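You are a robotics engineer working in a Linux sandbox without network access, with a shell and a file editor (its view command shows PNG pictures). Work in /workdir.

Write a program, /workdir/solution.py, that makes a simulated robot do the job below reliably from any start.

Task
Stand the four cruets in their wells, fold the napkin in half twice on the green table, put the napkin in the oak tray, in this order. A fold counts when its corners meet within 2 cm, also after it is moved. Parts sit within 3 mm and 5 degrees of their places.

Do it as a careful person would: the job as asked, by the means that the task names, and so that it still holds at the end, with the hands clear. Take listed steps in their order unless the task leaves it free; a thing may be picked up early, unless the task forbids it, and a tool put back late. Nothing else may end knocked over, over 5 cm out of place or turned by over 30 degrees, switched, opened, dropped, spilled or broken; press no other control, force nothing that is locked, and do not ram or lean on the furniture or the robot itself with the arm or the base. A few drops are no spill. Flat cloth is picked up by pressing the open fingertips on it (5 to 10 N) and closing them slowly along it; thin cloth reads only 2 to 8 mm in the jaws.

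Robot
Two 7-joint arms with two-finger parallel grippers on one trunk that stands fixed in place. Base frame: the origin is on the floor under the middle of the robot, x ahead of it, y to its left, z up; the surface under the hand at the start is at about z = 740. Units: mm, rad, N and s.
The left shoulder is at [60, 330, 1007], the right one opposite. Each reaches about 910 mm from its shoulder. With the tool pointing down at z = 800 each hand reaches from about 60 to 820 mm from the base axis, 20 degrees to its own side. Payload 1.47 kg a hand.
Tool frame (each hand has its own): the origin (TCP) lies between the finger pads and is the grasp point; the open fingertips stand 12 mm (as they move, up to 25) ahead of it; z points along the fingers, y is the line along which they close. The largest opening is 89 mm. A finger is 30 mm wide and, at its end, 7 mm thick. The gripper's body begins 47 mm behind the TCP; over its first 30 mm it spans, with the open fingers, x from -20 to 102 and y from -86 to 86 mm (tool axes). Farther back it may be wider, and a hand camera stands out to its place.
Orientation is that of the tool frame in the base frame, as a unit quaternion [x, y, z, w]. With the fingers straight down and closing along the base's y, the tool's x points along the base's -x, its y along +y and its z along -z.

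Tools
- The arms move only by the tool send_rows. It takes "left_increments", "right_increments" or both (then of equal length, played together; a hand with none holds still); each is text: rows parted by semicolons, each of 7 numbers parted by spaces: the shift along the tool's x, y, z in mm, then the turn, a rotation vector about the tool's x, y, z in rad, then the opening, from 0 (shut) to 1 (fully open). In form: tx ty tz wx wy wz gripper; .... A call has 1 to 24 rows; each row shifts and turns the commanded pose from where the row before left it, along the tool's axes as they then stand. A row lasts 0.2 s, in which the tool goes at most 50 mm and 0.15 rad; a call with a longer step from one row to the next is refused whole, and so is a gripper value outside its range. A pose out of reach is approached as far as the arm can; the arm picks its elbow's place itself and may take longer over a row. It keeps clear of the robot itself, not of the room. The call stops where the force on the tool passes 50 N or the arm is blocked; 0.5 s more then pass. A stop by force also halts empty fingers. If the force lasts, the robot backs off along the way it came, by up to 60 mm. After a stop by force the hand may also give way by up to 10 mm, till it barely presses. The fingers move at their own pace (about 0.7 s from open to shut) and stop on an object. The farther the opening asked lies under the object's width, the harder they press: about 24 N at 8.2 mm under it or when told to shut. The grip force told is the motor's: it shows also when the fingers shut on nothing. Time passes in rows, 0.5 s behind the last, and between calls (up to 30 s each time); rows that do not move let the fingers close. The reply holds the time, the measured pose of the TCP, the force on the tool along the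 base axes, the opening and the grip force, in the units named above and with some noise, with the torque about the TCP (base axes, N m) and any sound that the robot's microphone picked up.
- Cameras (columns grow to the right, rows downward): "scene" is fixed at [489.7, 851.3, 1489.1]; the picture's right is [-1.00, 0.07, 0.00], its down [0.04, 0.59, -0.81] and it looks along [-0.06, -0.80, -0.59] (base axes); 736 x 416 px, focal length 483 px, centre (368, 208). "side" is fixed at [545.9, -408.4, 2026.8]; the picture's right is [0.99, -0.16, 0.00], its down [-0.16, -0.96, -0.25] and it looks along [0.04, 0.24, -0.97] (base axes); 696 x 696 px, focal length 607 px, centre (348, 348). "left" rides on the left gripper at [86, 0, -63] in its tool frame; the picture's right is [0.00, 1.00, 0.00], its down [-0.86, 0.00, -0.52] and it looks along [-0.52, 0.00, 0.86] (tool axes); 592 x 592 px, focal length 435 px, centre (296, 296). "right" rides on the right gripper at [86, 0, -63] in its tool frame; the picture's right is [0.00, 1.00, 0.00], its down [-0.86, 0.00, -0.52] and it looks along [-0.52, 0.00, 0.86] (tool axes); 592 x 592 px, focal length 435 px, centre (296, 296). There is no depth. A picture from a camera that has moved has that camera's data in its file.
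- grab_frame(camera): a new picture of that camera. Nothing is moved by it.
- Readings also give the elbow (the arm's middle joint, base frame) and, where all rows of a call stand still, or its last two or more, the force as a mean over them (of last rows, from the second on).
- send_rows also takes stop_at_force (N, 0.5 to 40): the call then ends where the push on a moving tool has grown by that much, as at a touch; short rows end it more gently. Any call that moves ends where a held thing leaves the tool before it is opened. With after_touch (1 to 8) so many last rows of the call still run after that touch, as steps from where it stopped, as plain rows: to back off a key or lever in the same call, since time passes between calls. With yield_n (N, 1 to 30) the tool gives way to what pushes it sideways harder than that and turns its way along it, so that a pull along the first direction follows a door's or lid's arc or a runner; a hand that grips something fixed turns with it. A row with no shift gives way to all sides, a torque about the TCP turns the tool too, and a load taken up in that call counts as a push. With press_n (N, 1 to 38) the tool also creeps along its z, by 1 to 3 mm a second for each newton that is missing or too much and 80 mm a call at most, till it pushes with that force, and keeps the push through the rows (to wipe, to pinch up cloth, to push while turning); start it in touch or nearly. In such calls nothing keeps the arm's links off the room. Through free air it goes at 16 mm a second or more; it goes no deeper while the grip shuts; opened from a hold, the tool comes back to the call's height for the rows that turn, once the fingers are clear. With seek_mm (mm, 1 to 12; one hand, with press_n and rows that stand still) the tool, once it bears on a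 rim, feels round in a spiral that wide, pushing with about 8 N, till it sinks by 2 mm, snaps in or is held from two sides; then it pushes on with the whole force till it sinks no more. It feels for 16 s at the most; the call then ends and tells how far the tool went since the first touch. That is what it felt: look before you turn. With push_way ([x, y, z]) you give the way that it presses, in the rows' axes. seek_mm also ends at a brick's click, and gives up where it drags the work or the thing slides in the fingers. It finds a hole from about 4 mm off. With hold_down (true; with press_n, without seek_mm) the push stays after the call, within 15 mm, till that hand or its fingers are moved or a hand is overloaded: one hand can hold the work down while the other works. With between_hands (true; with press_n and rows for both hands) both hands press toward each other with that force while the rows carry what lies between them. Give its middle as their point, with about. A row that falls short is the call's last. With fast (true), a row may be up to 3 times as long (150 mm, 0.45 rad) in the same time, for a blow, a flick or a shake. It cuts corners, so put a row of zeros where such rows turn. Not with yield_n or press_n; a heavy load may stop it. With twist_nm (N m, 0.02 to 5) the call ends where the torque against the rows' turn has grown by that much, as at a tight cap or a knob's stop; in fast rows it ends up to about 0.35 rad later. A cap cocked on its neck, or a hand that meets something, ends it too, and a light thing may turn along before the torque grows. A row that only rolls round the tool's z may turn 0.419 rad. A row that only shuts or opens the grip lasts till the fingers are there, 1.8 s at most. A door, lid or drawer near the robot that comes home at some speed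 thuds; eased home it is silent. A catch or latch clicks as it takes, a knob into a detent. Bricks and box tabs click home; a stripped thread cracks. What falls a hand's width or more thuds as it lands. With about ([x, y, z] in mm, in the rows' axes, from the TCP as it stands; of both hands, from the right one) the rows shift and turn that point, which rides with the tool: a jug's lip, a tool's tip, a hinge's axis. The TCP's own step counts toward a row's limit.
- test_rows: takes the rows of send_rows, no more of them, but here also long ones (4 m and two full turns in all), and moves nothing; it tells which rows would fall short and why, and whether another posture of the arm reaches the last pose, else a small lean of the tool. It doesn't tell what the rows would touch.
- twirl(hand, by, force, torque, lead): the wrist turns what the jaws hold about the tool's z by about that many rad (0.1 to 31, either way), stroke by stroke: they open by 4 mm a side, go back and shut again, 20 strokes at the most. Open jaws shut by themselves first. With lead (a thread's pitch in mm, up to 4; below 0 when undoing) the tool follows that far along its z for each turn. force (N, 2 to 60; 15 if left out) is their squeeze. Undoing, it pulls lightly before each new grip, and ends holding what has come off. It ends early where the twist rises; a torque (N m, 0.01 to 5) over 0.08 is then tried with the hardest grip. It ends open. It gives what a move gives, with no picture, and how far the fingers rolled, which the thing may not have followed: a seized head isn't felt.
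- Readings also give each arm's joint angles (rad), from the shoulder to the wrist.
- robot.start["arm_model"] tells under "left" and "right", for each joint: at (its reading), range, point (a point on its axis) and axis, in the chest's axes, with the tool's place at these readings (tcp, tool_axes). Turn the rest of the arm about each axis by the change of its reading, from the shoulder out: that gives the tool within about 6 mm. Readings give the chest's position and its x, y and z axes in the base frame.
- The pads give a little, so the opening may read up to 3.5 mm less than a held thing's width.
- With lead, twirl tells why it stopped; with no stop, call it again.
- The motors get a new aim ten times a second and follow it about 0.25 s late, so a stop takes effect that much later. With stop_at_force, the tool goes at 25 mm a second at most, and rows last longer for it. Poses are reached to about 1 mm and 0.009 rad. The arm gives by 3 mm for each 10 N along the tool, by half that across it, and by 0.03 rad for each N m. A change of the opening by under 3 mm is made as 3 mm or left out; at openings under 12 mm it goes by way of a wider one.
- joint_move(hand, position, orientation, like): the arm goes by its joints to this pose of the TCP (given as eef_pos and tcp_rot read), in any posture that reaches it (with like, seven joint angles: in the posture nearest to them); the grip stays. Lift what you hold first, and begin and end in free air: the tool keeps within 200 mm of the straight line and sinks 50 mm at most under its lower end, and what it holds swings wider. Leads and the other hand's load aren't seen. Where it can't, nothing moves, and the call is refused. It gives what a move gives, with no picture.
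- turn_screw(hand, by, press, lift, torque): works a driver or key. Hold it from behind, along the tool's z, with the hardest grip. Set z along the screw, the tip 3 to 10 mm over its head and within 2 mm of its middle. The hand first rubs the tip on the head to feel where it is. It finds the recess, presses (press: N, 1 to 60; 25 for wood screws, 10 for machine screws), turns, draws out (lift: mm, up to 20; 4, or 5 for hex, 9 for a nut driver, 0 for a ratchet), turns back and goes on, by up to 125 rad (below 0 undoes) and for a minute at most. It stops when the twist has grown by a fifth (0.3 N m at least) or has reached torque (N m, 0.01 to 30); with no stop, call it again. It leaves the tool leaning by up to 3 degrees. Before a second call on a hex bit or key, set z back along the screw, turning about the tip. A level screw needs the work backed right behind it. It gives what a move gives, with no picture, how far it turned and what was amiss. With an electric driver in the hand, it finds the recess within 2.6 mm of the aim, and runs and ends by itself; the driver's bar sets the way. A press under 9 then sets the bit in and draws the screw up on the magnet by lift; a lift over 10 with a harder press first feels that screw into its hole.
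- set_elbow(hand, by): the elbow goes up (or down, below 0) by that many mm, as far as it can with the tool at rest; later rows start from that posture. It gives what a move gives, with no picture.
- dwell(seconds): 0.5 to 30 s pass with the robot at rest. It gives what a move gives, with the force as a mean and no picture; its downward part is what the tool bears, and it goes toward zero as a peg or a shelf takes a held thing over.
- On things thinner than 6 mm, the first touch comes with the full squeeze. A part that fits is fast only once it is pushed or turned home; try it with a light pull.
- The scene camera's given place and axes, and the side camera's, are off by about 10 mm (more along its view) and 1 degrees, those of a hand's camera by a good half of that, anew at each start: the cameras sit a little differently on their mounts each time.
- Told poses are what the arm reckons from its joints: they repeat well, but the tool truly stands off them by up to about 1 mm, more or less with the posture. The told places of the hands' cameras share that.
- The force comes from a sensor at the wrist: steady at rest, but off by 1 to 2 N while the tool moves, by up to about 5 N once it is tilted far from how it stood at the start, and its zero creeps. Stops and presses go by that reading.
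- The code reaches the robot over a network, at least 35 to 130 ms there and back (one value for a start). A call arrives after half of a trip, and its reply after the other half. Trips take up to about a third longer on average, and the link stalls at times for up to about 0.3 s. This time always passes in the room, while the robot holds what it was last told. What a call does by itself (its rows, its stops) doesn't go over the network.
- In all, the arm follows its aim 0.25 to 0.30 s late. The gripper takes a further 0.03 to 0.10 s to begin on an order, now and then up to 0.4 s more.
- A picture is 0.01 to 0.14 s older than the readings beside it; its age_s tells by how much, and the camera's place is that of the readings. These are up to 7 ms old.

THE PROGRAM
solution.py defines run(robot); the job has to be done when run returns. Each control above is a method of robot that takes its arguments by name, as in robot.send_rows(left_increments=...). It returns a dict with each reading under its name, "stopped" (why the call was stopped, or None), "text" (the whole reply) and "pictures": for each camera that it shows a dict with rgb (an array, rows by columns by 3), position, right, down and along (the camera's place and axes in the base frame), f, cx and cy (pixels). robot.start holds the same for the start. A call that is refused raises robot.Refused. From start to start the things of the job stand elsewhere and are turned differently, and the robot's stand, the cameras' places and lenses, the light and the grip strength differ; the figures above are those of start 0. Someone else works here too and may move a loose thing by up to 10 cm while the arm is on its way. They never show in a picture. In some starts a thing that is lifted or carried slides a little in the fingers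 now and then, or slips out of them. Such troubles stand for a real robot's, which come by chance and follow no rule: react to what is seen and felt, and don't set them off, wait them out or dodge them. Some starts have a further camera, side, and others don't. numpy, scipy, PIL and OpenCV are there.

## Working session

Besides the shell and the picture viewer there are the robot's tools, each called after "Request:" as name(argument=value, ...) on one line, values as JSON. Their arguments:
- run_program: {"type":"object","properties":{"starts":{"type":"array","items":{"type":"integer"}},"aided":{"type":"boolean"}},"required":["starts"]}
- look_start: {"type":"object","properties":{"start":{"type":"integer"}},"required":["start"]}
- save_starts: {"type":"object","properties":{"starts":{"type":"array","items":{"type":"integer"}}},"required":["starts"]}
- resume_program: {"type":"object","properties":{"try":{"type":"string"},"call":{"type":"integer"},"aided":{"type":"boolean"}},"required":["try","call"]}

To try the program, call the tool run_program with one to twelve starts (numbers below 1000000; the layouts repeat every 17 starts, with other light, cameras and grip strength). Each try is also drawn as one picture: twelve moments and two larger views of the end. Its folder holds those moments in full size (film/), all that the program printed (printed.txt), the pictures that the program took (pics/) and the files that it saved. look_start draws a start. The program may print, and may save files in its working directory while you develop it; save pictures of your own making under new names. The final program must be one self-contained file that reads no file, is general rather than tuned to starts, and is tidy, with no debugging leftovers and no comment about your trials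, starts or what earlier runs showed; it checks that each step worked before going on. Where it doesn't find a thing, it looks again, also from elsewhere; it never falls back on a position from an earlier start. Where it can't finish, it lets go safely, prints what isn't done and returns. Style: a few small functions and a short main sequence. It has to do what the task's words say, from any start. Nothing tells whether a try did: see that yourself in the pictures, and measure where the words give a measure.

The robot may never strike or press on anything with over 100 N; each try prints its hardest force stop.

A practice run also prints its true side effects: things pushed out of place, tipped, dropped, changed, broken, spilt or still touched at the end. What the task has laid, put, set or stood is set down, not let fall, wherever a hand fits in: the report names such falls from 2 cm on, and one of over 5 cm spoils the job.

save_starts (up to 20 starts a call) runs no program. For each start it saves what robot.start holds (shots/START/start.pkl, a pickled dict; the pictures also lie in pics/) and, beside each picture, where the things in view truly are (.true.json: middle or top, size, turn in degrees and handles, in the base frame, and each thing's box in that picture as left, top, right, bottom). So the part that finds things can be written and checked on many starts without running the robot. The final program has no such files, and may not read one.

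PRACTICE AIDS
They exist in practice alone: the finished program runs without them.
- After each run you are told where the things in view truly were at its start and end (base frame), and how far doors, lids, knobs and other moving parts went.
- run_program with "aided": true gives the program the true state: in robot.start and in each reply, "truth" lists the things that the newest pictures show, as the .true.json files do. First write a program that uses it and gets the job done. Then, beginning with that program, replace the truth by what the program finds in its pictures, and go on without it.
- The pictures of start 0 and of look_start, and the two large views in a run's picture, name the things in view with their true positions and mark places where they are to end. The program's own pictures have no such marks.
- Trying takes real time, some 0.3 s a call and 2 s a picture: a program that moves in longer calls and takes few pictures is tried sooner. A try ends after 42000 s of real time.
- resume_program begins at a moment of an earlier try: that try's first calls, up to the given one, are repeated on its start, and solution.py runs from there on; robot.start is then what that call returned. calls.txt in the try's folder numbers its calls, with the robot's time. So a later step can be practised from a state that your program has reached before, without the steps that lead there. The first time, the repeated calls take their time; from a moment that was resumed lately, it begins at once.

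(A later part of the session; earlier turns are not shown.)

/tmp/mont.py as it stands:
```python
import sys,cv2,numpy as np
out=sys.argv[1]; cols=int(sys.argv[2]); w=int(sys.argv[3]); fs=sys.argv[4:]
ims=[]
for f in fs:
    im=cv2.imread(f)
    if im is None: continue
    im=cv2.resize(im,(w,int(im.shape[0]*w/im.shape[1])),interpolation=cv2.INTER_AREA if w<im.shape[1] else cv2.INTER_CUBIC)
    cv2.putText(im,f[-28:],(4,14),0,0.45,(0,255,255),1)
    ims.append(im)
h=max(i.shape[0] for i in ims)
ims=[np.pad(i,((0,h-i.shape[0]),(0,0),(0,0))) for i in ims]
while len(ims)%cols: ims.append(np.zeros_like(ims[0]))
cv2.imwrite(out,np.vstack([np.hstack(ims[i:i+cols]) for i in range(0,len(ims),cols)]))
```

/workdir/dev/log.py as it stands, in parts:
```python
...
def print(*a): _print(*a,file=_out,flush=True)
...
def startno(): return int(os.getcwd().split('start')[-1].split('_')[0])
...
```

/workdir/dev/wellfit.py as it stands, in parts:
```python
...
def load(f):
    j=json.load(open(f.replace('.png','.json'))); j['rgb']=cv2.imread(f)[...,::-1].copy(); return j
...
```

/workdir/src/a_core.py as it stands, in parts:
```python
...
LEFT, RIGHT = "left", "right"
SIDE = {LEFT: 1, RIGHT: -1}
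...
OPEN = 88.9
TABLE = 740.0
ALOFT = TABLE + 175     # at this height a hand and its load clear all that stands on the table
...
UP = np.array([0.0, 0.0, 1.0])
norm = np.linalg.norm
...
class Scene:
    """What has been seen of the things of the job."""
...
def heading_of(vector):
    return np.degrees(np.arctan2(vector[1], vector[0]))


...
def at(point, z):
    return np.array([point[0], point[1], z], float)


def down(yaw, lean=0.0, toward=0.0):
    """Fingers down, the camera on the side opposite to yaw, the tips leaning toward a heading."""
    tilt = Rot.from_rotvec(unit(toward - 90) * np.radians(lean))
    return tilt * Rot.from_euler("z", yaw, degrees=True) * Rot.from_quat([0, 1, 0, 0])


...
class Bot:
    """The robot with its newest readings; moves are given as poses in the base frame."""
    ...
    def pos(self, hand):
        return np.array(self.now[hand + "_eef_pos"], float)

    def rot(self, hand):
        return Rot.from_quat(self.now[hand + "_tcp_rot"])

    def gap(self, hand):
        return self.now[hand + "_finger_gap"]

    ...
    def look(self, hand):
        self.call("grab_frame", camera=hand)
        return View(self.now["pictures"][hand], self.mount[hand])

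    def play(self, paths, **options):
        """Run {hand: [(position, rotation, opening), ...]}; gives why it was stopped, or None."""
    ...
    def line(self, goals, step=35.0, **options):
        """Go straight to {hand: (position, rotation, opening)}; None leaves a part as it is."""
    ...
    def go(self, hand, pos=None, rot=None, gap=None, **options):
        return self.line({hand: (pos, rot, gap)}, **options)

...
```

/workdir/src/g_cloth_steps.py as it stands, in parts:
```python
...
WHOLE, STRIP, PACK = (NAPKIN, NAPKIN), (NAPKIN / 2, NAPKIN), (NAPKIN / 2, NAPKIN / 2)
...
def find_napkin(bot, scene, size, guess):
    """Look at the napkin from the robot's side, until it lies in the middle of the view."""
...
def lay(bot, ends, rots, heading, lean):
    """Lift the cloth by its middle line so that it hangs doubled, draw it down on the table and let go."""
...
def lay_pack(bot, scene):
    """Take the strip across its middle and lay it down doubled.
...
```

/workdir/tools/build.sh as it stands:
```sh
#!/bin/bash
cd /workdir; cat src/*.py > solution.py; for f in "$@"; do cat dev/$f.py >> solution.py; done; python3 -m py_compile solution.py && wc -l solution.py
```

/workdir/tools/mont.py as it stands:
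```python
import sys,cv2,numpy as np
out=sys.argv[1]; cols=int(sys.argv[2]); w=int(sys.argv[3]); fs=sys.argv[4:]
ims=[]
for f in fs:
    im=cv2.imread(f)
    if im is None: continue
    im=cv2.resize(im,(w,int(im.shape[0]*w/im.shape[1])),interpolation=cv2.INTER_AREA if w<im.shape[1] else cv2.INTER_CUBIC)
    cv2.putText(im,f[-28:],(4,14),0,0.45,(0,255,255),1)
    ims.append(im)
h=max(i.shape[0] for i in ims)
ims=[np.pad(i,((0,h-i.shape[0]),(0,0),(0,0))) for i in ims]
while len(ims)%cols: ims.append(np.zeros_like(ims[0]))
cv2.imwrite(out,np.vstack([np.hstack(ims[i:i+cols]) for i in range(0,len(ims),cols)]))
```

View /tmp/m1.png

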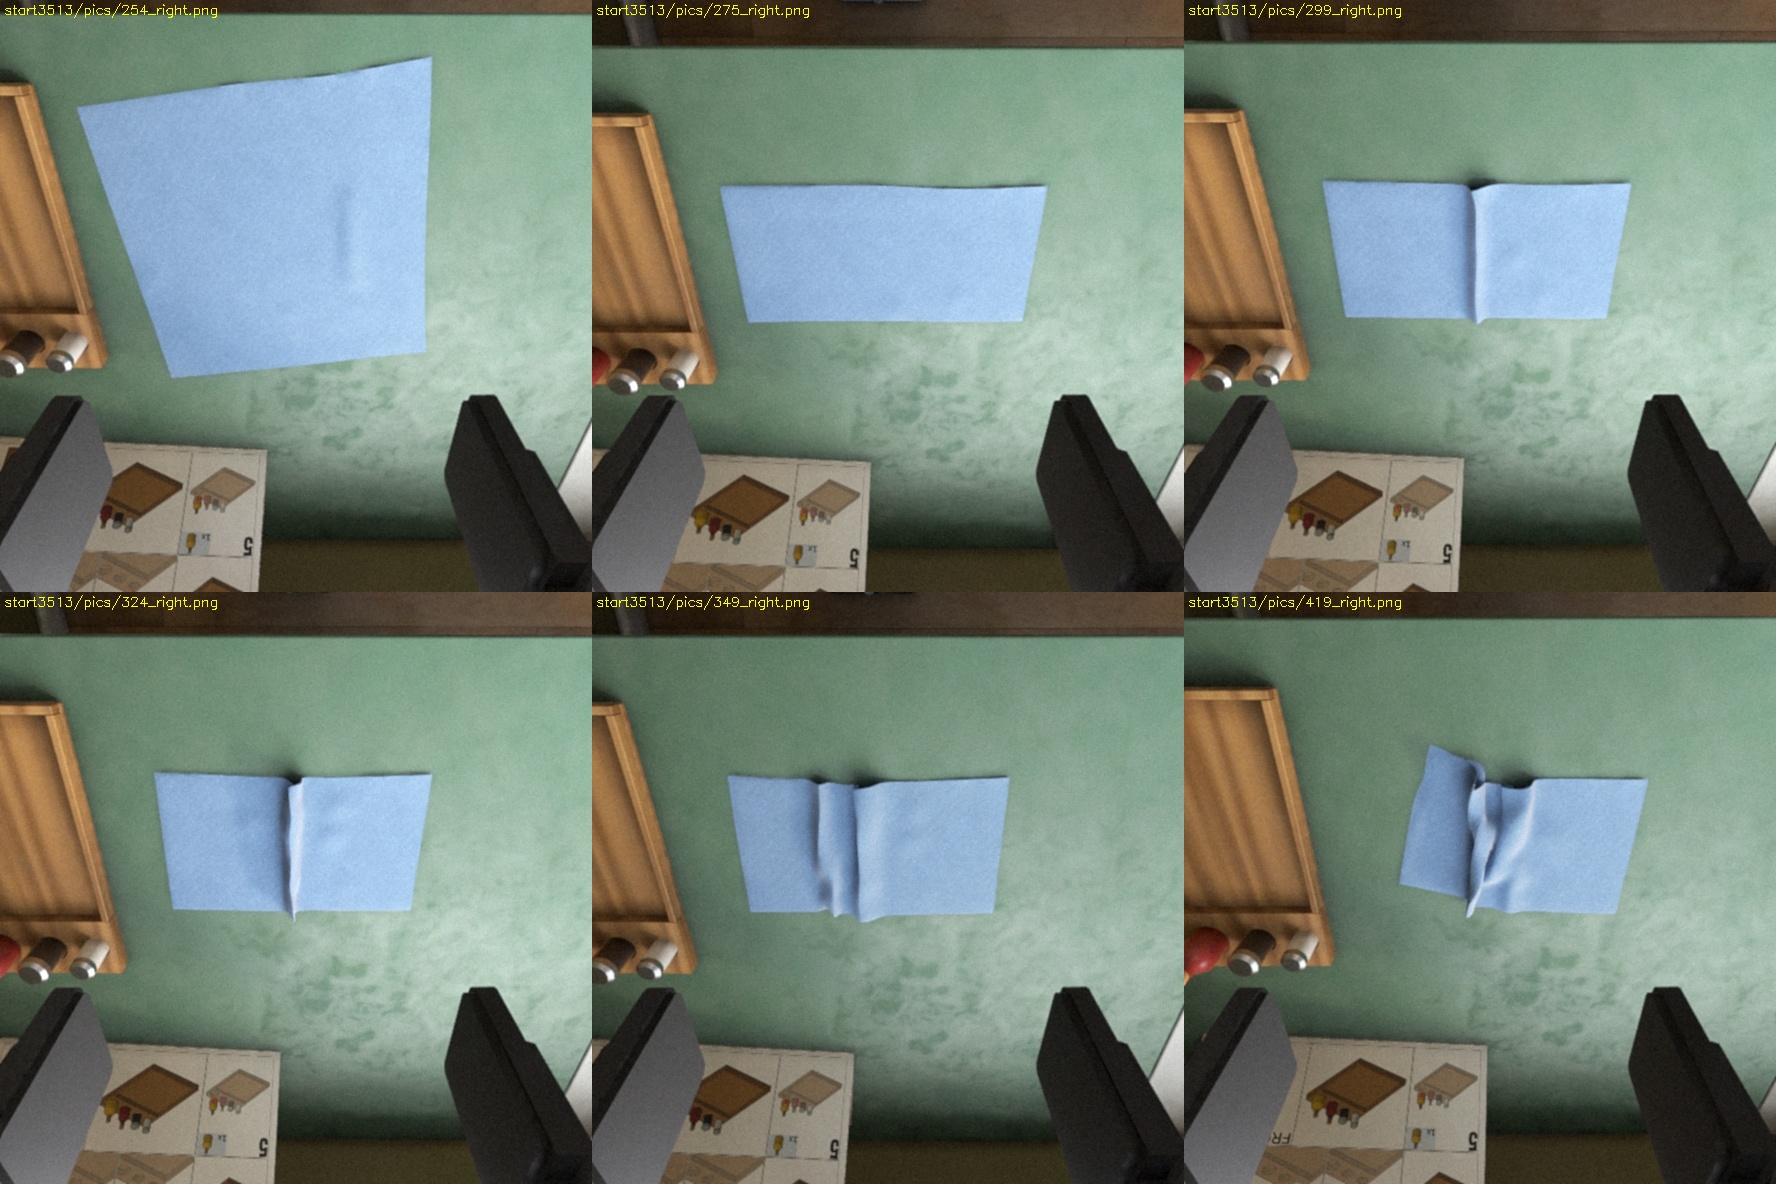

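```bash
cd /workdir; ls dev; cat dev/e19.py; cat dev/e20.py | head -60; cat tools/cl.sh
```

```text
base.py
c1.py
clear.py
e1.py
e10.py
e11.py
e12.py
e13.py
e14.py
e15.py
e16.py
e17.py
e18.py
e19.py
e2.py
e20.py
e3.py
e4.py
e5.py
e6.py
e7.py
e8.py
e9.py
kin.py
lib.py
log.py
old_spread.txt
t_bad.py
t_cal.py
t_col.py
t_det.py
t_det2.py
t_el.py
t_end.py
t_fall.py
t_fall2.py
t_gap.py
t_hand.py
t_hold.py
t_in.py
t_in2.py
t_left.py
t_miss.py
t_nap.py
t_nap0.py
t_ov.py
t_ov2.py
t_ov3.py
t_post.py
t_prof.py
t_prof2.py
t_prof3.py
t_relay.py
t_sink.py
t_sw.py
t_sw2.py
t_sw3.py
t_sw4.py
t_take.py
t_tuck.py
t_wood.py
wellfit.py


def _run(robot):
    k=[3419,3421,3423,3425,3426,3428,3431,3433,3436,3442,3443,3438].index(startno())
    off=[(22,0),(-15,-15),(0,-15),(15,15)][(k+k//4)%4]
    print('V',off)
    bot,scene=Bot(robot),Scene(); measure_tray(bot,scene)
    real=globals()['lay_across']; n=[0]
    def fake(b,s,p,l):
        n[0]+=1
        if n[0]==1: s.napkin=s.napkin+np.outer([off[1],off[0],off[0],off[1]],[1,0,0])
        return real(b,s,p,l)
    globals()['lay_across']=fake
    fold_once(bot,scene); fold_again(bot,scene)


def _run(robot):
    bot,scene=Bot(robot),Scene(); measure_tray(bot,scene)
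    real=globals()['pinch']; n=[0]
    def fake(b,sp,o,f,r,l):
        n[0]+=1
        return real(b,sp,o,f,r,{LEFT:99,RIGHT:99} if n[0]==1 else l)
    globals()['pinch']=fake
    fold_once(bot,scene); fold_again(bot,scene)
#!/bin/bash
for d in $(ls -d runs/$1_* | sort); do echo "== ${d#*start} $(grep -E "^V |squeeze|spot_cloth|is_neat|Stopped|Error|  #|The cruets" $d/log.txt | sed -E "s/^[0-9]+ t[0-9]+ //; s/ top [0-9]+ \[\[.*//; s/TRUE pairs/T/; s/spot_cloth \[\[.*\]\] \[/[/; s/squeeze//; s/\('[lr]', ([0-9.]+), [0-9.]+\)/\1/g; s/\. / /g; s/is_neat True/ok/" | cut -c1-${2:-100} | tr '\n' ';')"; done
```

```bash
cd /workdir; cat src/b_view.py | head -120
```

```text
# ---------------------------------------------------------------- seeing

class View:
    """A picture of a hand's camera. mount corrects the camera's told place (mm) and axes (mrad)."""

    def __init__(self, picture, mount):
        self.picture, self.mount = picture, mount
        self.told = np.array([picture["right"], picture["down"], picture["along"]], float)
        self.centre = np.array([picture["cx"], picture["cy"]]) - 0.5
        self.image = np.log(cv2.GaussianBlur(np.asarray(picture["rgb"], np.float32), (0, 0), 0.9) + 10)

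    @property
    def eye(self):
        return self.picture["position"] + self.mount[:3] @ self.told

    @property
    def axes(self):
        return cv2.Rodrigues(self.mount[3:] / 1000)[0] @ self.told

    def pixels(self, points):
        seen = (points - self.eye) @ self.axes.T
        return self.centre + self.picture["f"] * seen[..., :2] / np.maximum(seen[..., 2:], 1)

    def cast(self, pixels, z):
        """Where the rays through these pixels meet the height z."""
        rays = (pixels - self.centre) / self.picture["f"] @ self.axes[:2] + self.axes[2]
        return self.eye + rays * ((z - self.eye[2]) / rays[..., 2])[..., None]

    def grain(self, points):
        """The size of a pixel at these points."""
        return norm(points - self.eye, axis=-1, keepdims=True) / self.picture["f"]

    def colours(self, points):
        """Log of red, green and blue at these points; nan outside of the picture."""
        pixels = self.pixels(points).astype(np.float32).reshape(-1, 2)
        padded = np.resize(pixels, (len(pixels) // 1000 + 1, 1000, 2))
        found = cv2.remap(self.image, padded, None, cv2.INTER_LINEAR, borderValue=(np.nan,) * 3)
        return found.reshape(-1, 3)[:len(pixels)].reshape(points.shape)

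    def contrast(self, points, normals, width):
        """How much the colour changes across an outline, between width before and behind it."""
        change = self.colours(points + normals * width) - self.colours(points - normals * width)
        return np.nan_to_num(norm(change, axis=-1))

    def edges(self, points, normals, reach):
        """The pixel and the strength of the clearest edge within reach pixels of each point."""
        steps = np.arange(-reach, reach + 0.1, 0.25)[:, None, None]
        normals = normals * self.grain(points)
        strength = self.contrast(points + normals * steps, normals, 1.0)
        best = np.argmax(strength * (1 - 0.3 * (steps[..., 0] / reach) ** 2), axis=0)
        inside = (best > 0) & (best < len(steps) - 1)
        return self.pixels(points + normals * steps[best, 0]), strength[best, np.arange(len(best))] * inside


def fit(views, outline, guess, spread, reaches=(6, 3, 2)):
    """Move outline(view, values) -> (points, normals) onto the edges in the views.

    spread tells how far each value may be off. Gives the values and the share of the outline that was seen."""
    values = np.array(guess, float)
    for reach in reaches:
        found = [view.edges(*outline(view, values), reach) for view in views]

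        def misses(trial):
            parts = []
            for view, (pixels, _) in zip(views, found):
                points, normals = outline(view, trial)
                parts.append(np.sum((view.cast(pixels, points[:, 2]) - points) * normals / view.grain(points), axis=1))
            return np.concatenate(parts)
        strength = np.concatenate([strength for _, strength in found])
        weight = np.clip(strength / 0.2, 0, 1)
        values = least_squares(lambda trial: np.r_[weight * np.arcsinh(misses(trial) * 2), (trial - guess) / spread],
                               values, loss="cauchy", max_nfev=12).x
    return values, np.mean((np.abs(misses(values)) < 1.2) & (strength > 0.05))
```

```bash
cd /workdir; cat > dev/e21.py <<'E'


def _run(robot):
    bot,scene=Bot(robot),Scene(); _B[0]=bot
    for h in SIDE: print(h,bot.pos(h),bot.gap(h),bot.now[h+'_grasp_force'],bot.now[h+'_force'])
    print(bot.now['text'][-600:])
    for cam in ('side','scene','right','left'):
        try: r=robot.grab_frame(camera=cam)
        except Exception as e: print(cam,e); continue
        for t in r.get('truth',[]):
            if t['name'] in('napkin','pepper shaker'): print(cam,{k:v for k,v in t.items() if k not in('box',)})
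    if startno()==3505: return
    bot.asked={h:0 for h in SIDE}
    gaps=[*np.linspace(0,54,7)[1:],54]
    bot.play({h:[(bot.pos(h)+[0.1*(-1)**i,0,0],bot.rot(h),g) for i,g in enumerate(gaps)] for h in SIDE},press_n=16)
    for h in SIDE: print(h,bot.pos(h),bot.gap(h),bot.now[h+'_grasp_force'],bot.now[h+'_force'])
    bot.line({h:(bot.pos(h)+UP*40,None,None) for h in SIDE})
    bot.line({h:(at(bot.pos(h),ALOFT),down(heading_of(bot.rot(h).apply([-1,0,0]))),OPEN) for h in SIDE})
    bot.go(LEFT, bot.pos(LEFT) + [0, 350, 30])
    find_napkin(bot,scene,STRIP,np.array([505,10,TABLE]))
    lay_pack(bot,scene)
    find_napkin(bot,scene,PACK,scene.napkin.mean(axis=0))
E
tools/build.sh log e21
```

```text
1237 solution.py
```

Request:
resume_program(try="runs/034_start3513", call=249, aided=true)

```text
start 3513: the program ran to its end; ended at 439 s after 41 calls; force stops 0; side effects: none; picture: runs/035_start3513/film.png
truly, at the start (base frame, mm): salt shaker middle [424.0, 228.0, 771.0], turned 151.0 degrees; pepper shaker middle [724.0, 218.0, 773.0], turned 13.0 degrees; vinegar cruet middle [520.0, 232.0, 785.0], turned 95.0 degrees; oil cruet middle [713.0, 292.0, 785.0], turned -131.0 degrees; napkin middle [518.0, 11.0, 741.0], its own corners [[707.0, -134.0, 741.0], [661.0, 200.0, 741.0], [329.0, 154.0, 741.0], [371.0, -174.0, 741.0]], 100% lying open; green table top [695.0, -33.0, 740.0], turned 90.0 degrees; oak tray top [474.0, -330.0, 748.0], turned 90.0 degrees; oak tray middle [510.0, -330.0, 752.0], turned -90.0 degrees
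truly, at the end (base frame, mm): salt shaker middle [629.0, -234.0, 779.0], turned -155.0 degrees; pepper shaker middle [629.0, -289.0, 781.0], turned 0.0 degrees; vinegar cruet middle [629.0, -349.0, 793.0], turned 79.0 degrees; oil cruet middle [628.0, -417.0, 793.0], turned -149.0 degrees; napkin middle [501.0, 6.0, 742.0], its own corners [[414.0, -140.0, 741.0], [424.0, 162.0, 741.0], [419.0, 158.0, 741.0], [414.0, -138.0, 742.0]], 46% lying open; green table top [695.0, -33.0, 740.0], turned 90.0 degrees; oak tray top [474.0, -330.0, 748.0], turned 90.0 degrees
```

```bash
cd /workdir; cut -c1-420 runs/035_start3513/log.txt; ls runs/035_start3513/pics | grep png | tr '\n' ' '; cut -c1-260 runs/035_start3513/all.txt | grep -v joint_move
```

```text
left [574.5   6.2 766.9] 3.1 23.2 [-0.1, -0.2, 15.6]
right [438.   11.  768.4] 2.4 22.5 [-0.6, -0.9, 15.8]
1.564, -1.044, 1.134, 1.114]
left_elbow: [336.0, 341.0, 1119.0]
right_eef_pos: [438.0, 11.0, 768.4]
right_tcp_rot: [0.002, 0.992, 0.003, 0.126]
right_force: [-0.6, -0.9, 15.8]
right_torque: [-0.11, 0.04, -0.01]
right_finger_gap: 2.4
right_grasp_force: 22.5
right_joint angles: [0.449, 0.405, 0.297, 2.218, -0.71, 0.428, -1.791]
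right_elbow: [199.0, -246.1, 1256.1]
left joints allow a turn about the tool's z of: [4.189, -2.967]
right joints allow a turn about the tool's z of: [6.109, -1.396]
chest position: [-0.5, 0.1, 1007.0]
chest axes: [[1.0, 0.0, 0.0005], [0.0, 1.0, 0.0], [-0.0005, 0.0, 1.0]]
side {'name': 'pepper shaker', 'centre': [629.0, -289.0, 781.0], 'size': [34.0, 34.0, 66.0], 'yaw': 0.0, 'tilt': 0, 'foot_top_z': [748.0, 814.0]}
side {'name': 'napkin', 'centre': [505.0, 10.0, 742.0], 'corners': [[419.0, -137.0, 741.0], [587.0, -142.0, 742.0], [598.0, 155.0, 741.0], [430.0, 164.0, 742.0]], 'top_z': 764.0, 'own_corners': [[419.0, -137.0, 741.0], [431.0, 164.0, 741.0], [430.0, 164.0, 742.0], [418.0, -135.0, 741.0]], 'lies_open': 0.45}
scene {'name': 'pepper shaker', 'centre': [629.0, -289.0, 781.0], 'size': [34.0, 34.0, 66.0], 'yaw': 0.0, 'tilt': 0, 'foot_top_z': [748.0, 814.0]}
scene {'name': 'napkin', 'centre': [505.0, 10.0, 742.0], 'corners': [[419.0, -137.0, 741.0], [587.0, -142.0, 742.0], [598.0, 155.0, 741.0], [430.0, 164.0, 742.0]], 'top_z': 764.0, 'own_corners': [[419.0, -137.0, 741.0], [431.0, 164.0, 741.0], [430.0, 164.0, 742.0], [418.0, -135.0, 741.0]], 'lies_open': 0.45}
right {'name': 'pepper shaker', 'centre': [629.0, -289.0, 781.0], 'size': [34.0, 34.0, 66.0], 'yaw': 0.0, 'tilt': 0, 'foot_top_z': [748.0, 814.0]}
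right {'name': 'napkin', 'centre': [505.0, 10.0, 742.0], 'corners': [[419.0, -137.0, 741.0], [587.0, -142.0, 742.0], [598.0, 155.0, 741.0], [430.0, 164.0, 742.0]], 'top_z': 764.0, 'own_corners': [[419.0, -137.0, 741.0], [431.0, 164.0, 741.0], [430.0, 164.0, 742.0], [418.0, -135.0, 741.0]], 'lies_open': 0.45}
left {'name': 'pepper shaker', 'centre': [629.0, -289.0, 781.0], 'size': [34.0, 34.0, 66.0], 'yaw': 0.0, 'tilt': 0, 'foot_top_z': [748.0, 814.0]}
left {'name': 'napkin', 'centre': [505.0, 10.0, 742.0], 'corners': [[419.0, -137.0, 741.0], [587.0, -142.0, 742.0], [598.0, 155.0, 741.0], [430.0, 164.0, 742.0]], 'top_z': 764.0, 'own_corners': [[419.0, -137.0, 741.0], [431.0, 164.0, 741.0], [430.0, 164.0, 742.0], [418.0, -135.0, 741.0]], 'lies_open': 0.45}
left [573.7   7.3 761.5] 55.3 1.2 [0.6, -0.5, 7.5]
right [446.2  11.  731.3] 74.5 3.9 [-0.1, 1.0, 9.8]
  # 2 372.7 [] ['stopped in row 2 (right hand): the held thing left the tool; the commanded pose is now the measured one'] ST=stopped in row 2 (right hand): the held thing left the tool;
11 t386 spot_cloth [[596, -165], [583, 168], [417, 159], [429, -167]] [333. 166. 326. 168.] 0.88 TRUE pairs 2 2 all 327 top 753 [[424, -162], [413, 165], [411, 164], [425, -160]]
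24 t420 squeeze ('l', 2.8, 23.0) ('r', 3.1, 23.1)
35 t437 spot_cloth [[585, -157], [593, -5], [430, 0], [416, -146]] [152. 163. 146. 170.] 0.96 TRUE pairs 2 6 all 302 top 766 [[414, -140], [424, 162], [419, 158], [414, -138]]
37 t439 spot_cloth [[585, -158], [593, -2], [430, 3], [415, -146]] [156. 162. 150. 170.] 0.93 TRUE pairs 2 6 all 302 top 766 [[414, -140], [424, 162], [419, 158], [414, -138]]
END real 2216 t 438.6 TRUE pairs 2 6 all 302 top 766 [[414, -140], [424, 162], [419, 158], [414, -138]]
289_side.png 290_scene.png 291_right.png 292_left.png 304_right.png 330_right.png 332_right.png 1 371.5 [] send_rows l [573.7, 7.3, 761.5] F [0.6, -0.5, 7.5] gap 55.3 1.2 el [336, 340, 1117] q [-0.2, 1.1, 1.1, 1.6, -1.0, 1.1, 1.1] r [446.2, 11.0, 731.3] F [-0.1, 1.0, 9.8] gap 74.5 3.9 el [222, -232, 1237] q [0.5, 0.5, 0.2, 2.2, -0.8, 0.4, -1.7]
2 372.7 [] send_rows l [572.2, 8.7, 795.4] F [0.1, -0.3, 0.3] gap 52.8 0.1 el [327, 342, 1134] q [-0.2, 1.0, 1.1, 1.6, -1.0, 1.2, 1.1] r [444.2, 8.6, 765.3] F [-0.5, -0.3, 2.5] gap 53.5 0.2 el [205, -247, 1253] q [0.4, 0.4, 0.3, 2.2, -0.7, 0.4, -1.8]
3 374.4 [] send_rows l [572.2, 8.9, 915.1] F [-0.1, -0.4, 0.5] gap 88.9 0.0 el [303, 338, 1178] q [-0.2, 0.9, 1.2, 1.5, -0.8, 1.4, 1.0] r [444.2, 8.4, 915.2] F [-0.1, 0.0, 0.8] gap 88.9 0.0 el [160, -281, 1283] q [0.2, 0.2, 0.6, 2.0, -0.1, 1.0, -2.3]
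4 377.3 [] send_rows l [572.8, 358.1, 944.7] F [-0.1, -0.1, 0.1] gap 88.9 0.2 el [175, 510, 1213] q [-1.2, 0.8, 1.5, 1.9, -0.8, 1.4, 0.5]
17 398.1 ['lay_pack'] send_rows l [573.3, 1.3, 872.8] F [0.0, -0.5, 0.2] gap 88.9 0.1 el [317, 340, 1155] q [-0.2, 1.0, 1.2, 1.5, -0.9, 1.3, 1.1]
18 399.4 ['pinch'] send_rows l [571.4, 1.2, 805.0] F [0.1, -0.2, 0.2] gap 48.6 0.1 el [329, 340, 1132] q [-0.2, 1.1, 1.1, 1.5, -1.0, 1.2, 1.1] r [433.7, -3.7, 806.5] F [-0.7, 0.0, 0.4] gap 48.3 0.0 el [173, -268, 1275] q [0.3, 0.3, 0.4, 2.3, -0.6, 0.5, -2.0]
19 400.4 ['pinch'] send_rows l [571.5, 0.2, 768.5] F [0.1, -0.5, 0.3] gap 48.6 0.0 el [335, 337, 1117] q [-0.2, 1.1, 1.1, 1.6, -1.0, 1.2, 1.2] r [433.6, -4.7, 769.6] F [-0.2, 0.0, 0.4] gap 48.3 0.1 el [194, -255, 1262] q [0.4, 0.4, 0.3, 2.3, -0.7, 0.4, -1.8]
20 402.1 ['pinch'] send_rows l [573.6, -2.9, 765.6] F [-0.7, 0.3, 16.2] gap 39.5 2.5 el [337, 334, 1116] q [-0.2, 1.1, 1.1, 1.5, -1.0, 1.1, 1.2] r [439.4, -1.0, 766.9] F [0.7, 0.9, 12.1] gap 50.0 1.8 el [200, -252, 1257] q [0.4, 0.4, 0.3, 2.3, -0.7, 0.4, -1.8]
21 409.9 ['pinch'] send_rows l [573.7, -2.6, 766.9] F [-1.0, 1.1, 15.4] gap 4.5 6.1 el [336, 334, 1117] q [-0.2, 1.1, 1.1, 1.5, -1.0, 1.1, 1.2] r [440.1, -2.8, 769.6] F [-0.1, -2.3, 16.3] gap 3.1 22.9 el [197, -254, 1259] q [0.4, 0.4, 0.3, 2.3, -0.7, 0.4, -1.8
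22 412.1 ['squeeze'] send_rows l [574.1, -2.6, 767.1] F [-0.1, -0.3, 2.0] gap 3.5 14.7 el [336, 334, 1119] q [-0.2, 1.1, 1.1, 1.5, -1.0, 1.1, 1.2]
23 418.4 ['squeeze'] send_rows l [573.8, -2.6, 767.2] F [0.2, -0.3, 2.1] gap 4.9 4.8 el [336, 334, 1119] q [-0.2, 1.1, 1.1, 1.5, -1.0, 1.1, 1.2]
24 420.4 ['squeeze'] send_rows l [573.4, -3.0, 767.1] F [0.4, -0.3, 2.7] gap 2.8 23.0 el [336, 334, 1119] q [-0.2, 1.1, 1.1, 1.6, -1.0, 1.1, 1.2]
25 421.7 ['release'] send_rows l [573.4, -2.9, 767.1] F [0.1, -1.1, 12.7] gap 24.5 0.2 el [336, 334, 1119] q [-0.2, 1.1, 1.1, 1.5, -1.0, 1.1, 1.2] r [439.0, -1.6, 768.5] F [-0.5, 1.4, 9.5] gap 24.8 0.6 el [197, -254, 1260] q [0.4, 0.4, 0.3, 2.3, -0.7, 0.4, -1.
26 423.6 ['release'] send_rows l [572.0, -0.9, 798.5] F [0.2, -0.3, -0.2] gap 24.1 0.1 el [330, 336, 1131] q [-0.2, 1.1, 1.1, 1.5, -1.0, 1.2, 1.2] r [436.7, -4.3, 802.2] F [-0.5, 0.1, 0.0] gap 24.1 0.0 el [177, -266, 1272] q [0.3, 0.3, 0.4, 2.3, -0.6, 0.5, -1.
27 425.0 ['release'] send_rows l [572.3, 0.5, 914.4] F [0.0, -0.5, 0.0] gap 88.9 0.2 el [307, 335, 1170] q [-0.2, 0.9, 1.2, 1.4, -0.9, 1.4, 1.1] r [437.0, -4.4, 915.4] F [0.2, -0.3, 0.1] gap 88.9 0.0 el [147, -286, 1288] q [0.2, 0.2, 0.6, 2.0, -0.1, 1.0, -2.4]
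28 427.7 ['lay_pack'] send_rows l [573.4, 349.7, 944.1] F [-0.1, -0.8, 0.3] gap 88.9 0.0 el [180, 513, 1209] q [-1.2, 0.8, 1.6, 1.8, -0.8, 1.4, 0.6]
```

```bash
cd /workdir; cat dev/t_gap.py; ls runs | sed 's/_start.*//' | uniq -c | tr '\n' ' '
```

```text
import glob,re,sys
for kind in ('strip','pack'):
  out=[]
  for d in sorted(sum([glob.glob('/workdir/runs/%s_*'%r) for r in sys.argv[1:]],[])):
    try: A={int(l.split()[0]):l for l in open(d+'/all.txt')}; L=open(d+'/log.txt').read().split('\n')
    except Exception: continue
    for i,l in enumerate(L):
        m=re.match(r"(\d+) t\d+ squeeze (.*)",l)
        if not m: continue
        g=dict((h,float(x)) for h,x in re.findall(r"\('([lr])', ([0-9.]+)",l))
        if len(g)<2 or (list(g)[0]=='r')!=(kind=='strip'): continue
        n=int(m.group(1))
        while n in A and 'squeeze' in A[n]: n-=1
        pre=re.findall(r"gap ([0-9.]+) ",A.get(n,''))
        nx=[x for x in L[i+1:] if 'spot_cloth' in x][:1]
        t=re.search(r"TRUE pairs (\d+) (\d+) all (\d+)",nx[0]) if nx else None
        if not t: continue
        res=max(int(t.group(1)),int(t.group(2))) if kind=='strip' else int(t.group(3))
        if res<200: out.append((res,'/'.join(pre)+'>%.1f/%.1f'%(g['l'],g['r'])))
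  print(kind,len(out),' '.join('%d:%s'%o for o in sorted(out)))
      1 002       1 003       1 004       3 005       4 006      12 007      12 008      12 009      12 010      12 011      12 012      12 013       8 014      12 015      12 016      12 017      12 018      12 019       8 020       8 021       2 022       6 023       6 024      12 025       1 026       1 027       1 028       1 029      12 030      12 031      10 033      12 034       1 035 
```

```bash
cd /workdir; P=runs/035_start3513/pics; python3 tools/mont.py /tmp/m1.png 3 592 $P/{289_side,290_scene,291_right,292_left,304_right,330_right}.png
```

```text
(no output)
```

View /tmp/m1.png

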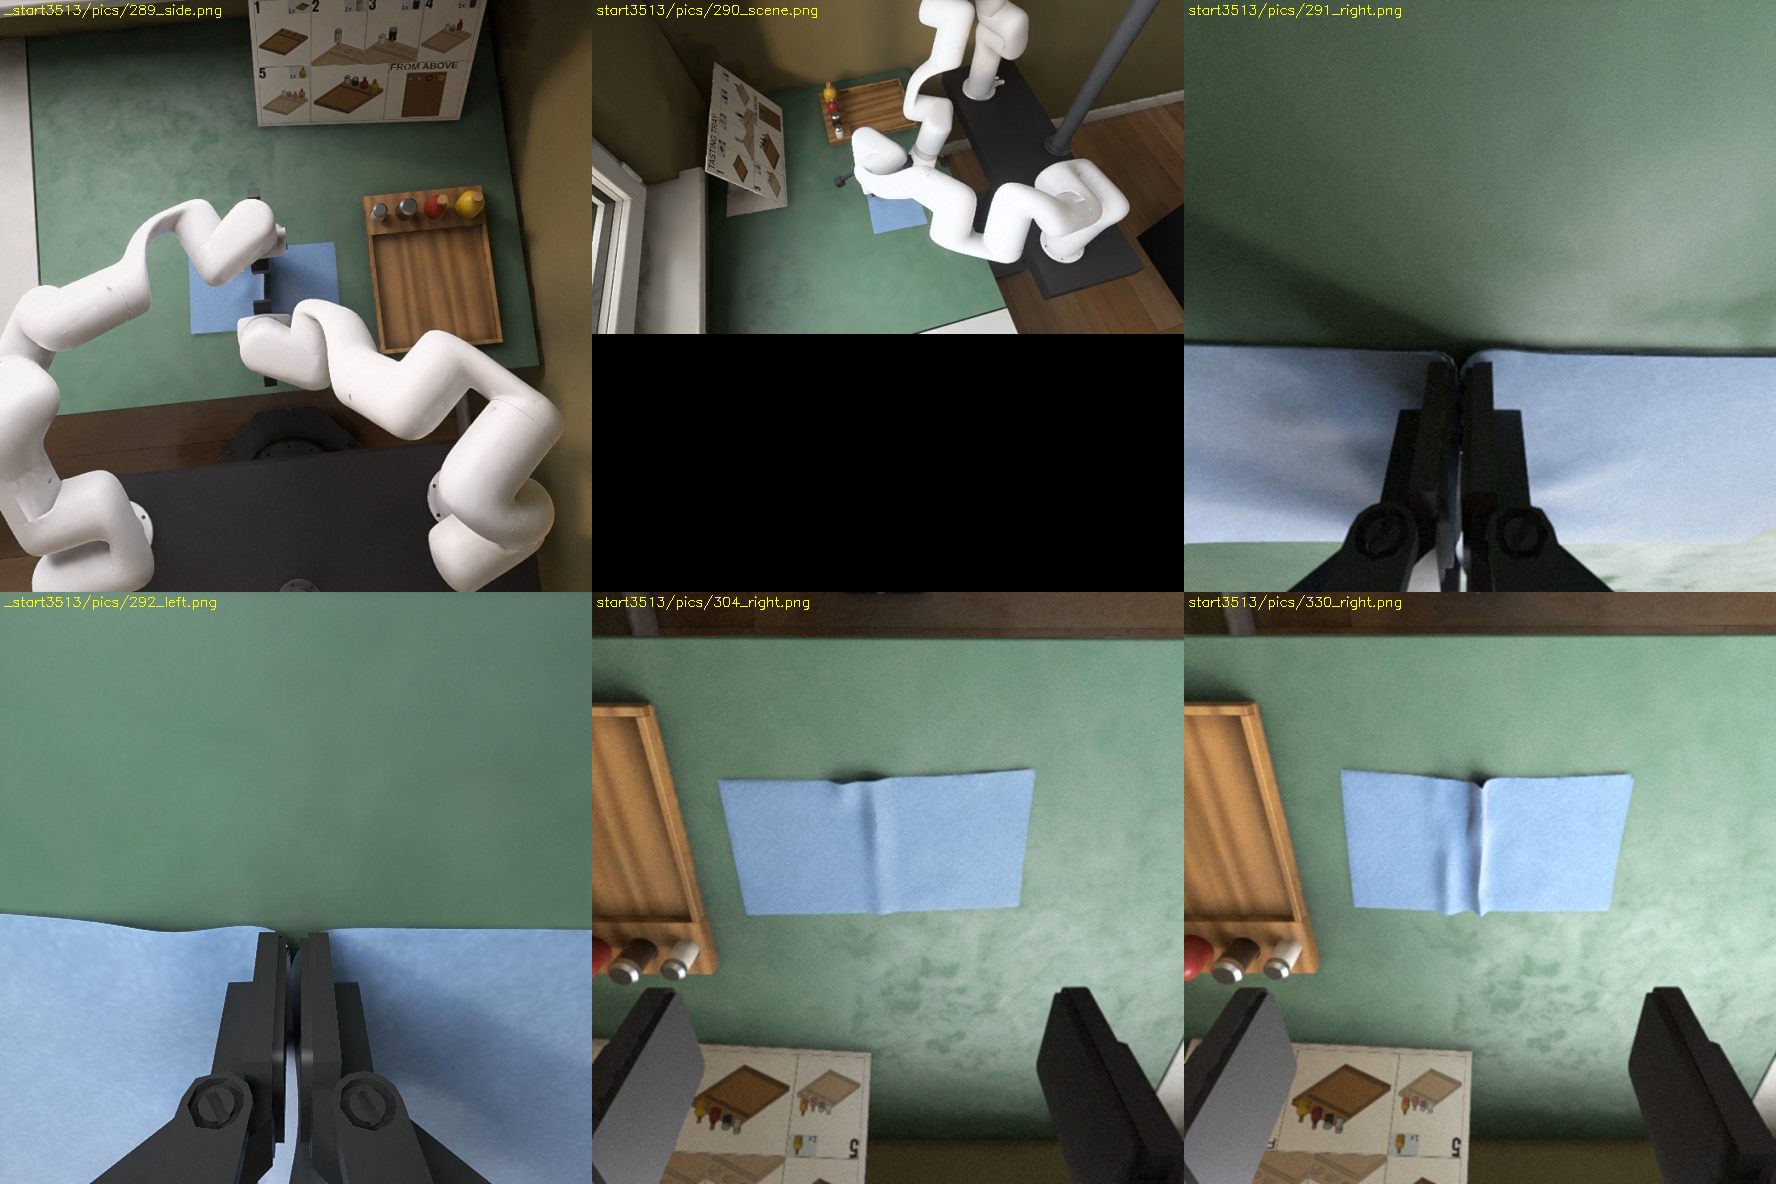

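```bash
cd /workdir; python3 - <<'E'
import glob,re
for r in ['015','016','017','018','019','020','021','022','023','024','025','030','031','033']:
  out=[]
  for d in sorted(glob.glob('/workdir/runs/%s_*'%r)):
    try: L=open(d+'/log.txt').read().split('\n')
    except Exception: continue
    for i,l in enumerate(L):
        m=re.match(r"(\d+) t\d+ squeeze (.*)",l)
        if not m: continue
        g=dict((h,float(x)) for h,x in re.findall(r"\('([lr])', ([0-9.]+)",l))
        if len(g)<2 or list(g)[0]=='r': continue
        nx=[x for x in L[i+1:] if 'spot_cloth' in x][:1]
        t=re.search(r"TRUE pairs (\d+) (\d+) all (\d+)",nx[0]) if nx else None
        out.append('%s:%.1f/%.1f>%s'%(d.split('start')[1],g['l'],g['r'],'-' if not t else t.group(3) if int(t.group(3))<200 else 'REJ(%s,%s,%s)'%t.groups()))
  print(r,' '.join(out))
E
```

```text
015 
016 
017 2723:3.1/4.5>10 2745:3.3/2.1>REJ(1,18,330) 2745:3.3/2.4>REJ(2,33,315) 2768:2.7/3.2>9 2775:3.3/3.7>10 2796:3.1/2.0>REJ(1,9,323) 2796:2.7/3.1>REJ(2,14,317) 2819:2.7/2.0>REJ(1,11,323) 2819:2.7/2.0>REJ(2,25,323) 2819:2.7/12.2>REJ(2,14,306) 2826:2.8/3.9>7 2842:3.5/3.5>11 2870:2.7/4.3>12 2877:3.2/3.6>10 2893:3.3/4.0>13 2915:3.2/4.4>11
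018 2978:3.1/4.5>REJ(2,2,323) 3000:3.2/2.0>REJ(4,15,333) 3000:3.2/4.1>14 3023:2.8/2.5>REJ(1,6,321) 3030:2.9/2.2>REJ(7,8,330) 3051:2.9/4.1>REJ(1,1,323) 3051:2.3/2.9>- 3074:3.2/2.4>REJ(1,6,323) 3081:2.7/1.9>REJ(3,16,332) 3097:2.8/2.5>REJ(3,6,325) 3125:3.2/2.9>REJ(6,23,314) 3132:3.2/4.0>REJ(1,4,324) 3148:2.8/2.5>REJ(2,7,326) 3148:2.0/2.0>- 3170:2.7/4.0>REJ(1,3,323)
019 3179:2.8/3.6>17 3180:3.2/4.1>11 3181:3.1/3.6>9 3183:2.9/3.6>13 3188:3.7/3.7>13 3190:3.6/4.0>11 3191:2.9/5.1>11 3192:3.2/3.5>11 3193:2.8/3.6>9 3195:3.2/3.6>11
020 
021 
022 
023 
024 
025 3298:3.3/4.4>12 3299:3.2/3.6>13 3300:2.0/3.7>REJ(23,78,348) 3300:3.7/2.7>REJ(28,105,339) 3300:3.1/2.7>REJ(40,133,333) 3300:3.1/4.4>REJ(119,211,211) 3301:2.7/5.1>10 3303:3.1/3.9>10 3304:3.2/3.6>11 3305:3.6/3.6>18 3306:2.8/5.2>16 3308:2.6/4.0>14 3310:3.3/3.3>11 3312:2.8/4.0>15 3313:3.6/3.6>14
030 
031 3438:3.0/5.9>34
033 3426:2.9/2.1>REJ(10,1,317) 3426:2.9/12.0>REJ(16,1,310) 3426:2.9/12.0>REJ(16,1,284) 3426:2.3/3.1>REJ(20,1,278) 3426:2.3/2.3>REJ(20,3,271) 3426:11.2/2.1>REJ(31,2,275) 3453:3.1/4.5>132 3455:2.8/2.4>REJ(1,9,318) 3455:2.8/2.8>REJ(1,12,297) 3455:2.0/2.0>REJ(2,45,305) 3455:12.4/0.0>REJ(1,55,291) 3455:2.4/2.0>REJ(14,62,280) 3455:8.0/3.6>173 3457:2.9/4.1>11
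```

```bash
cd /workdir; cat > dev/e22.py <<'E'


def _run(robot):
    bot,scene=Bot(robot),Scene(); _B[0]=bot
    bot.asked={h:0 for h in SIDE}
    far,near=bot.pos(LEFT),bot.pos(RIGHT)+[6,0,0]
    middle=(far+near)/2
    bot.look(RIGHT)
    for k in range(3):
        bot.line({h:(bot.pos(h)+UP*8,None,None) for h in SIDE}); bot.look(RIGHT); print([bot.gap(h) for h in SIDE])
    ends = {hand: at(middle + [(norm(far - near) / 2 + 1) * SIDE[hand], -40, 0], TABLE) for hand in SIDE}
    lay(bot, ends, {LEFT: down(180), RIGHT: down(0, 14, 0)}, -90, 15)
    bot.go(LEFT, bot.pos(LEFT) + [0, 350, 30])
    find_napkin(bot,scene,PACK,middle+[0,30,0])
E
tools/build.sh log e22; python3 - <<'E'
import json,glob
for r in ['009','010','011','012','013','014','015','016','017','018','019']:
    for d in sorted(glob.glob('/workdir/runs/%s_*'%r))[:1]:
        try: m=json.load(open(d+'/meta.json'))
        except Exception as e: print(r,'none'); continue
        print(r,[(x['call'],x['hand'][0],x.get('gap')) for x in m if x.get('gap',99)<9][:8])
E
```

```text
1229 solution.py
009 none
010 none
011 none
012 [(70, 'r', 0.0), (73, 'r', 0.0), (76, 'r', 0.0)]
013 []
014 []
015 [(40, 'r', 2.4)]
016 [(40, 'r', 2.1)]
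017 []
018 []
019 []
```

Request:
resume_program(try="runs/034_start3513", call=249, aided=true)

```text
start 3513: the program ran to its end; ended at 373 s after 23 calls; force stops 0; side effects: none; picture: runs/036_start3513/film.png
truly, at the start (base frame, mm): salt shaker middle [424.0, 228.0, 771.0], turned 151.0 degrees; pepper shaker middle [724.0, 218.0, 773.0], turned 13.0 degrees; vinegar cruet middle [520.0, 232.0, 785.0], turned 95.0 degrees; oil cruet middle [713.0, 292.0, 785.0], turned -131.0 degrees; napkin middle [518.0, 11.0, 741.0], its own corners [[707.0, -134.0, 741.0], [661.0, 200.0, 741.0], [329.0, 154.0, 741.0], [371.0, -174.0, 741.0]], 100% lying open; green table top [695.0, -33.0, 740.0], turned 90.0 degrees; oak tray top [474.0, -330.0, 748.0], turned 90.0 degrees; oak tray middle [510.0, -330.0, 752.0], turned -90.0 degrees
truly, at the end (base frame, mm): salt shaker middle [629.0, -234.0, 779.0], turned -155.0 degrees; pepper shaker middle [629.0, -289.0, 781.0], turned 0.0 degrees; vinegar cruet middle [629.0, -349.0, 793.0], turned 79.0 degrees; oil cruet middle [628.0, -417.0, 793.0], turned -149.0 degrees; napkin middle [514.0, 41.0, 748.0], its own corners [[504.0, 153.0, 741.0], [498.0, 154.0, 741.0], [419.0, 112.0, 741.0], [413.0, 93.0, 741.0]], 27% lying open; green table top [695.0, -33.0, 740.0], turned 90.0 degrees; oak tray top [474.0, -330.0, 748.0], turned 90.0 degrees
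```

```bash
cd /workdir; cut -c1-300 runs/036_start3513/log.txt; P=runs/036_start3513/pics; python3 tools/mont.py /tmp/m1.png 3 592 $(ls $P/*.png | tail -6); for r in 015 016; do for d in runs/${r}_*; do echo $d $(grep -E "^V|pinch|TRUE" $d/log.txt | cut -c1-110 | sed -E 's/ top [0-9]+ .*//' | tr '\n' ';' | cut -c1-330); done; done | head -30
```

```text
[3.1, 2.1]
[3.1, 2.1]
[3.1, 2.1]
23 t373 spot_cloth [[605, -53], [596, 120], [421, 104], [434, -66]] [174. 175. 171. 172.] 0.74 TRUE pairs 109 89 all 109 top 776 [[504, 153], [498, 154], [419, 112], [413, 93]]
END real 270 t 373.0 TRUE pairs 109 89 all 109 top 776 [[504, 153], [498, 154], [419, 112], [413, 93]]
runs/015_start2213 V s 6 tilt 8 c -5;28 TRUE pairs 2 3 all 340;TRUE pairs 3 3 all 299;54 TRUE pairs 31 8 all 39;END real 689 t 88.4 TRUE pairs 31 8 all 39;
runs/015_start2235 V s 10 tilt 8 c -5;23 TRUE pairs 1 3 all 338;TRUE pairs 6 9 all 309;49 TRUE pairs 81 165 all 166;END real 799 t 99.6 TRUE pairs 81 165 all 166;
runs/015_start2258 V s 6 tilt 14 c -5;25 TRUE pairs 2 2 all 339;TRUE pairs 2 3 all 304;53 TRUE pairs 93 80 all 93;END real 1084 t 114.5 TRUE pairs 93 80 all 93;
runs/015_start2265 V s 10 tilt 14 c -5;27 TRUE pairs 2 4 all 339;TRUE pairs 2 3 all 303;55 TRUE pairs 19 17 all 20;END real 1151 t 115.8 TRUE pairs 19 17 all 20;
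runs/015_start2286 V s 6 tilt 8 c -2;27 TRUE pairs 3 3 all 339;TRUE pairs 1 1 all 302;56 TRUE pairs 15 1 all 15;END real 1170 t 110.6 TRUE pairs 15 1 all 15;
runs/015_start2309 V s 10 tilt 8 c -2;24 TRUE pairs 2 2 all 340;TRUE pairs 2 1 all 300;50 TRUE pairs 13 2 all 14;END real 908 t 97.1 TRUE pairs 13 2 all 14;
runs/015_start2316 V s 6 tilt 14 c -2;21 TRUE pairs 3 4 all 339;TRUE pairs 1 3 all 299;46 TRUE pairs 12 4 all 14;END real 1050 t 106.8 TRUE pairs 12 4 all 14;
runs/015_start2332 V s 10 tilt 14 c -2;23 TRUE pairs 2 4 all 339;TRUE pairs 1 2 all 302;50 TRUE pairs 12 2 all 13;END real 951 t 100.7 TRUE pairs 12 2 all 13;
runs/015_start2360 V s 6 tilt 8 c 1;28 TRUE pairs 2 3 all 339;TRUE pairs 2 2 all 301;54 TRUE pairs 10 3 all 11;END real 1144 t 118.3 TRUE pairs 10 3 all 11;
runs/015_start2367 V s 10 tilt 8 c 1;26 TRUE pairs 4 4 all 340;TRUE pairs 2 4 all 306;52 TRUE pairs 11 2 all 11;END real 993 t 100.3 TRUE pairs 11 2 all 11;
runs/015_start2383 V s 6 tilt 14 c 1;23 TRUE pairs 1 3 all 339;TRUE pairs 2 3 all 305;51 TRUE pairs 13 2 all 13;END real 985 t 99.3 TRUE pairs 13 2 all 13;
runs/015_start2405 V s 10 tilt 14 c 1;25 TRUE pairs 3 2 all 340;TRUE pairs 3 2 all 306;52 TRUE pairs 7 2 all 9;END real 1024 t 106.8 TRUE pairs 7 2 all 9;
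runs/016_start2468 V tf 0 tilt 8 c 3;26 TRUE pairs 2 2 all 340;TRUE pairs 2 13 all 308;54 TRUE pairs 77 95 all 107;END real 949 t 110.3 TRUE pairs 77 95 all 107;
runs/016_start2490 V tf 10 tilt 8 c 3;26 TRUE pairs 2 3 all 339;TRUE pairs 2 2 all 305;56 TRUE pairs 10 2 all 11;END real 915 t 108.4 TRUE pairs 10 2 all 11;
runs/016_start2513 V tf 0 tilt 14 c 3;26 TRUE pairs 1 3 all 339;TRUE pairs 2 3 all 305;52 TRUE pairs 9 2 all 9;END real 722 t 101.1 TRUE pairs 9 2 all 9;
runs/016_start2520 V tf 10 tilt 14 c 3;25 TRUE pairs 4 4 all 341;TRUE pairs 2 4 all 306;54 TRUE pairs 11 3 all 13;END real 801 t 102.6 TRUE pairs 11 3 all 13;
runs/016_start2541 V tf 0 tilt 8 c 7;26 TRUE pairs 1 3 all 338;TRUE pairs 3 4 all 307;54 TRUE pairs 99 103 all 119;END real 810 t 101.4 TRUE pairs 99 103 all 119;
runs/016_start2564 V tf 10 tilt 8 c 7;25 TRUE pairs 3 2 all 339;TRUE pairs 2 2 all 304;55 TRUE pairs 11 3 all 12;END real 975 t 110.7 TRUE pairs 11 3 all 12;
runs/016_start2571 V tf 0 tilt 14 c 7;26 TRUE pairs 4 4 all 340;TRUE pairs 2 4 all 300;54 TRUE pairs 14 5 all 16;END real 950 t 107.3 TRUE pairs 14 5 all 16;
runs/016_start2587 V tf 10 tilt 14 c 7;26 TRUE pairs 3 2 all 340;TRUE pairs 5 39 all 312;56 TRUE pairs 87 100 all 104;END real 891 t 105.5 TRUE pairs 87 100 all 104;
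runs/016_start2615 V tf 0 tilt 8 c 12;25 TRUE pairs 3 3 all 339;TRUE pairs 3 9 all 307;51 TRUE pairs 103 108 all 160;END real 636 t 90.0 TRUE pairs 103 108 all 160;
runs/016_start2622 V tf 10 tilt 8 c 12;25 TRUE pairs 3 5 all 339;TRUE pairs 2 4 all 297;52 TRUE pairs 13 5 all 18;END real 667 t 90.9 TRUE pairs 13 5 all 18;
runs/016_start2638 V tf 0 tilt 14 c 12;25 TRUE pairs 2 2 all 339;TRUE pairs 1 7 all 298;50 TRUE pairs 14 12 all 22;END real 665 t 90.6 TRUE pairs 14 12 all 22;
runs/016_start2660 V tf 10 tilt 14 c 12;24 TRUE pairs 2 3 all 339;TRUE pairs 1 4 all 292;53 TRUE pairs 12 2 all 14;END real 961 t 116.8 TRUE pairs 12 2 all 14;
```

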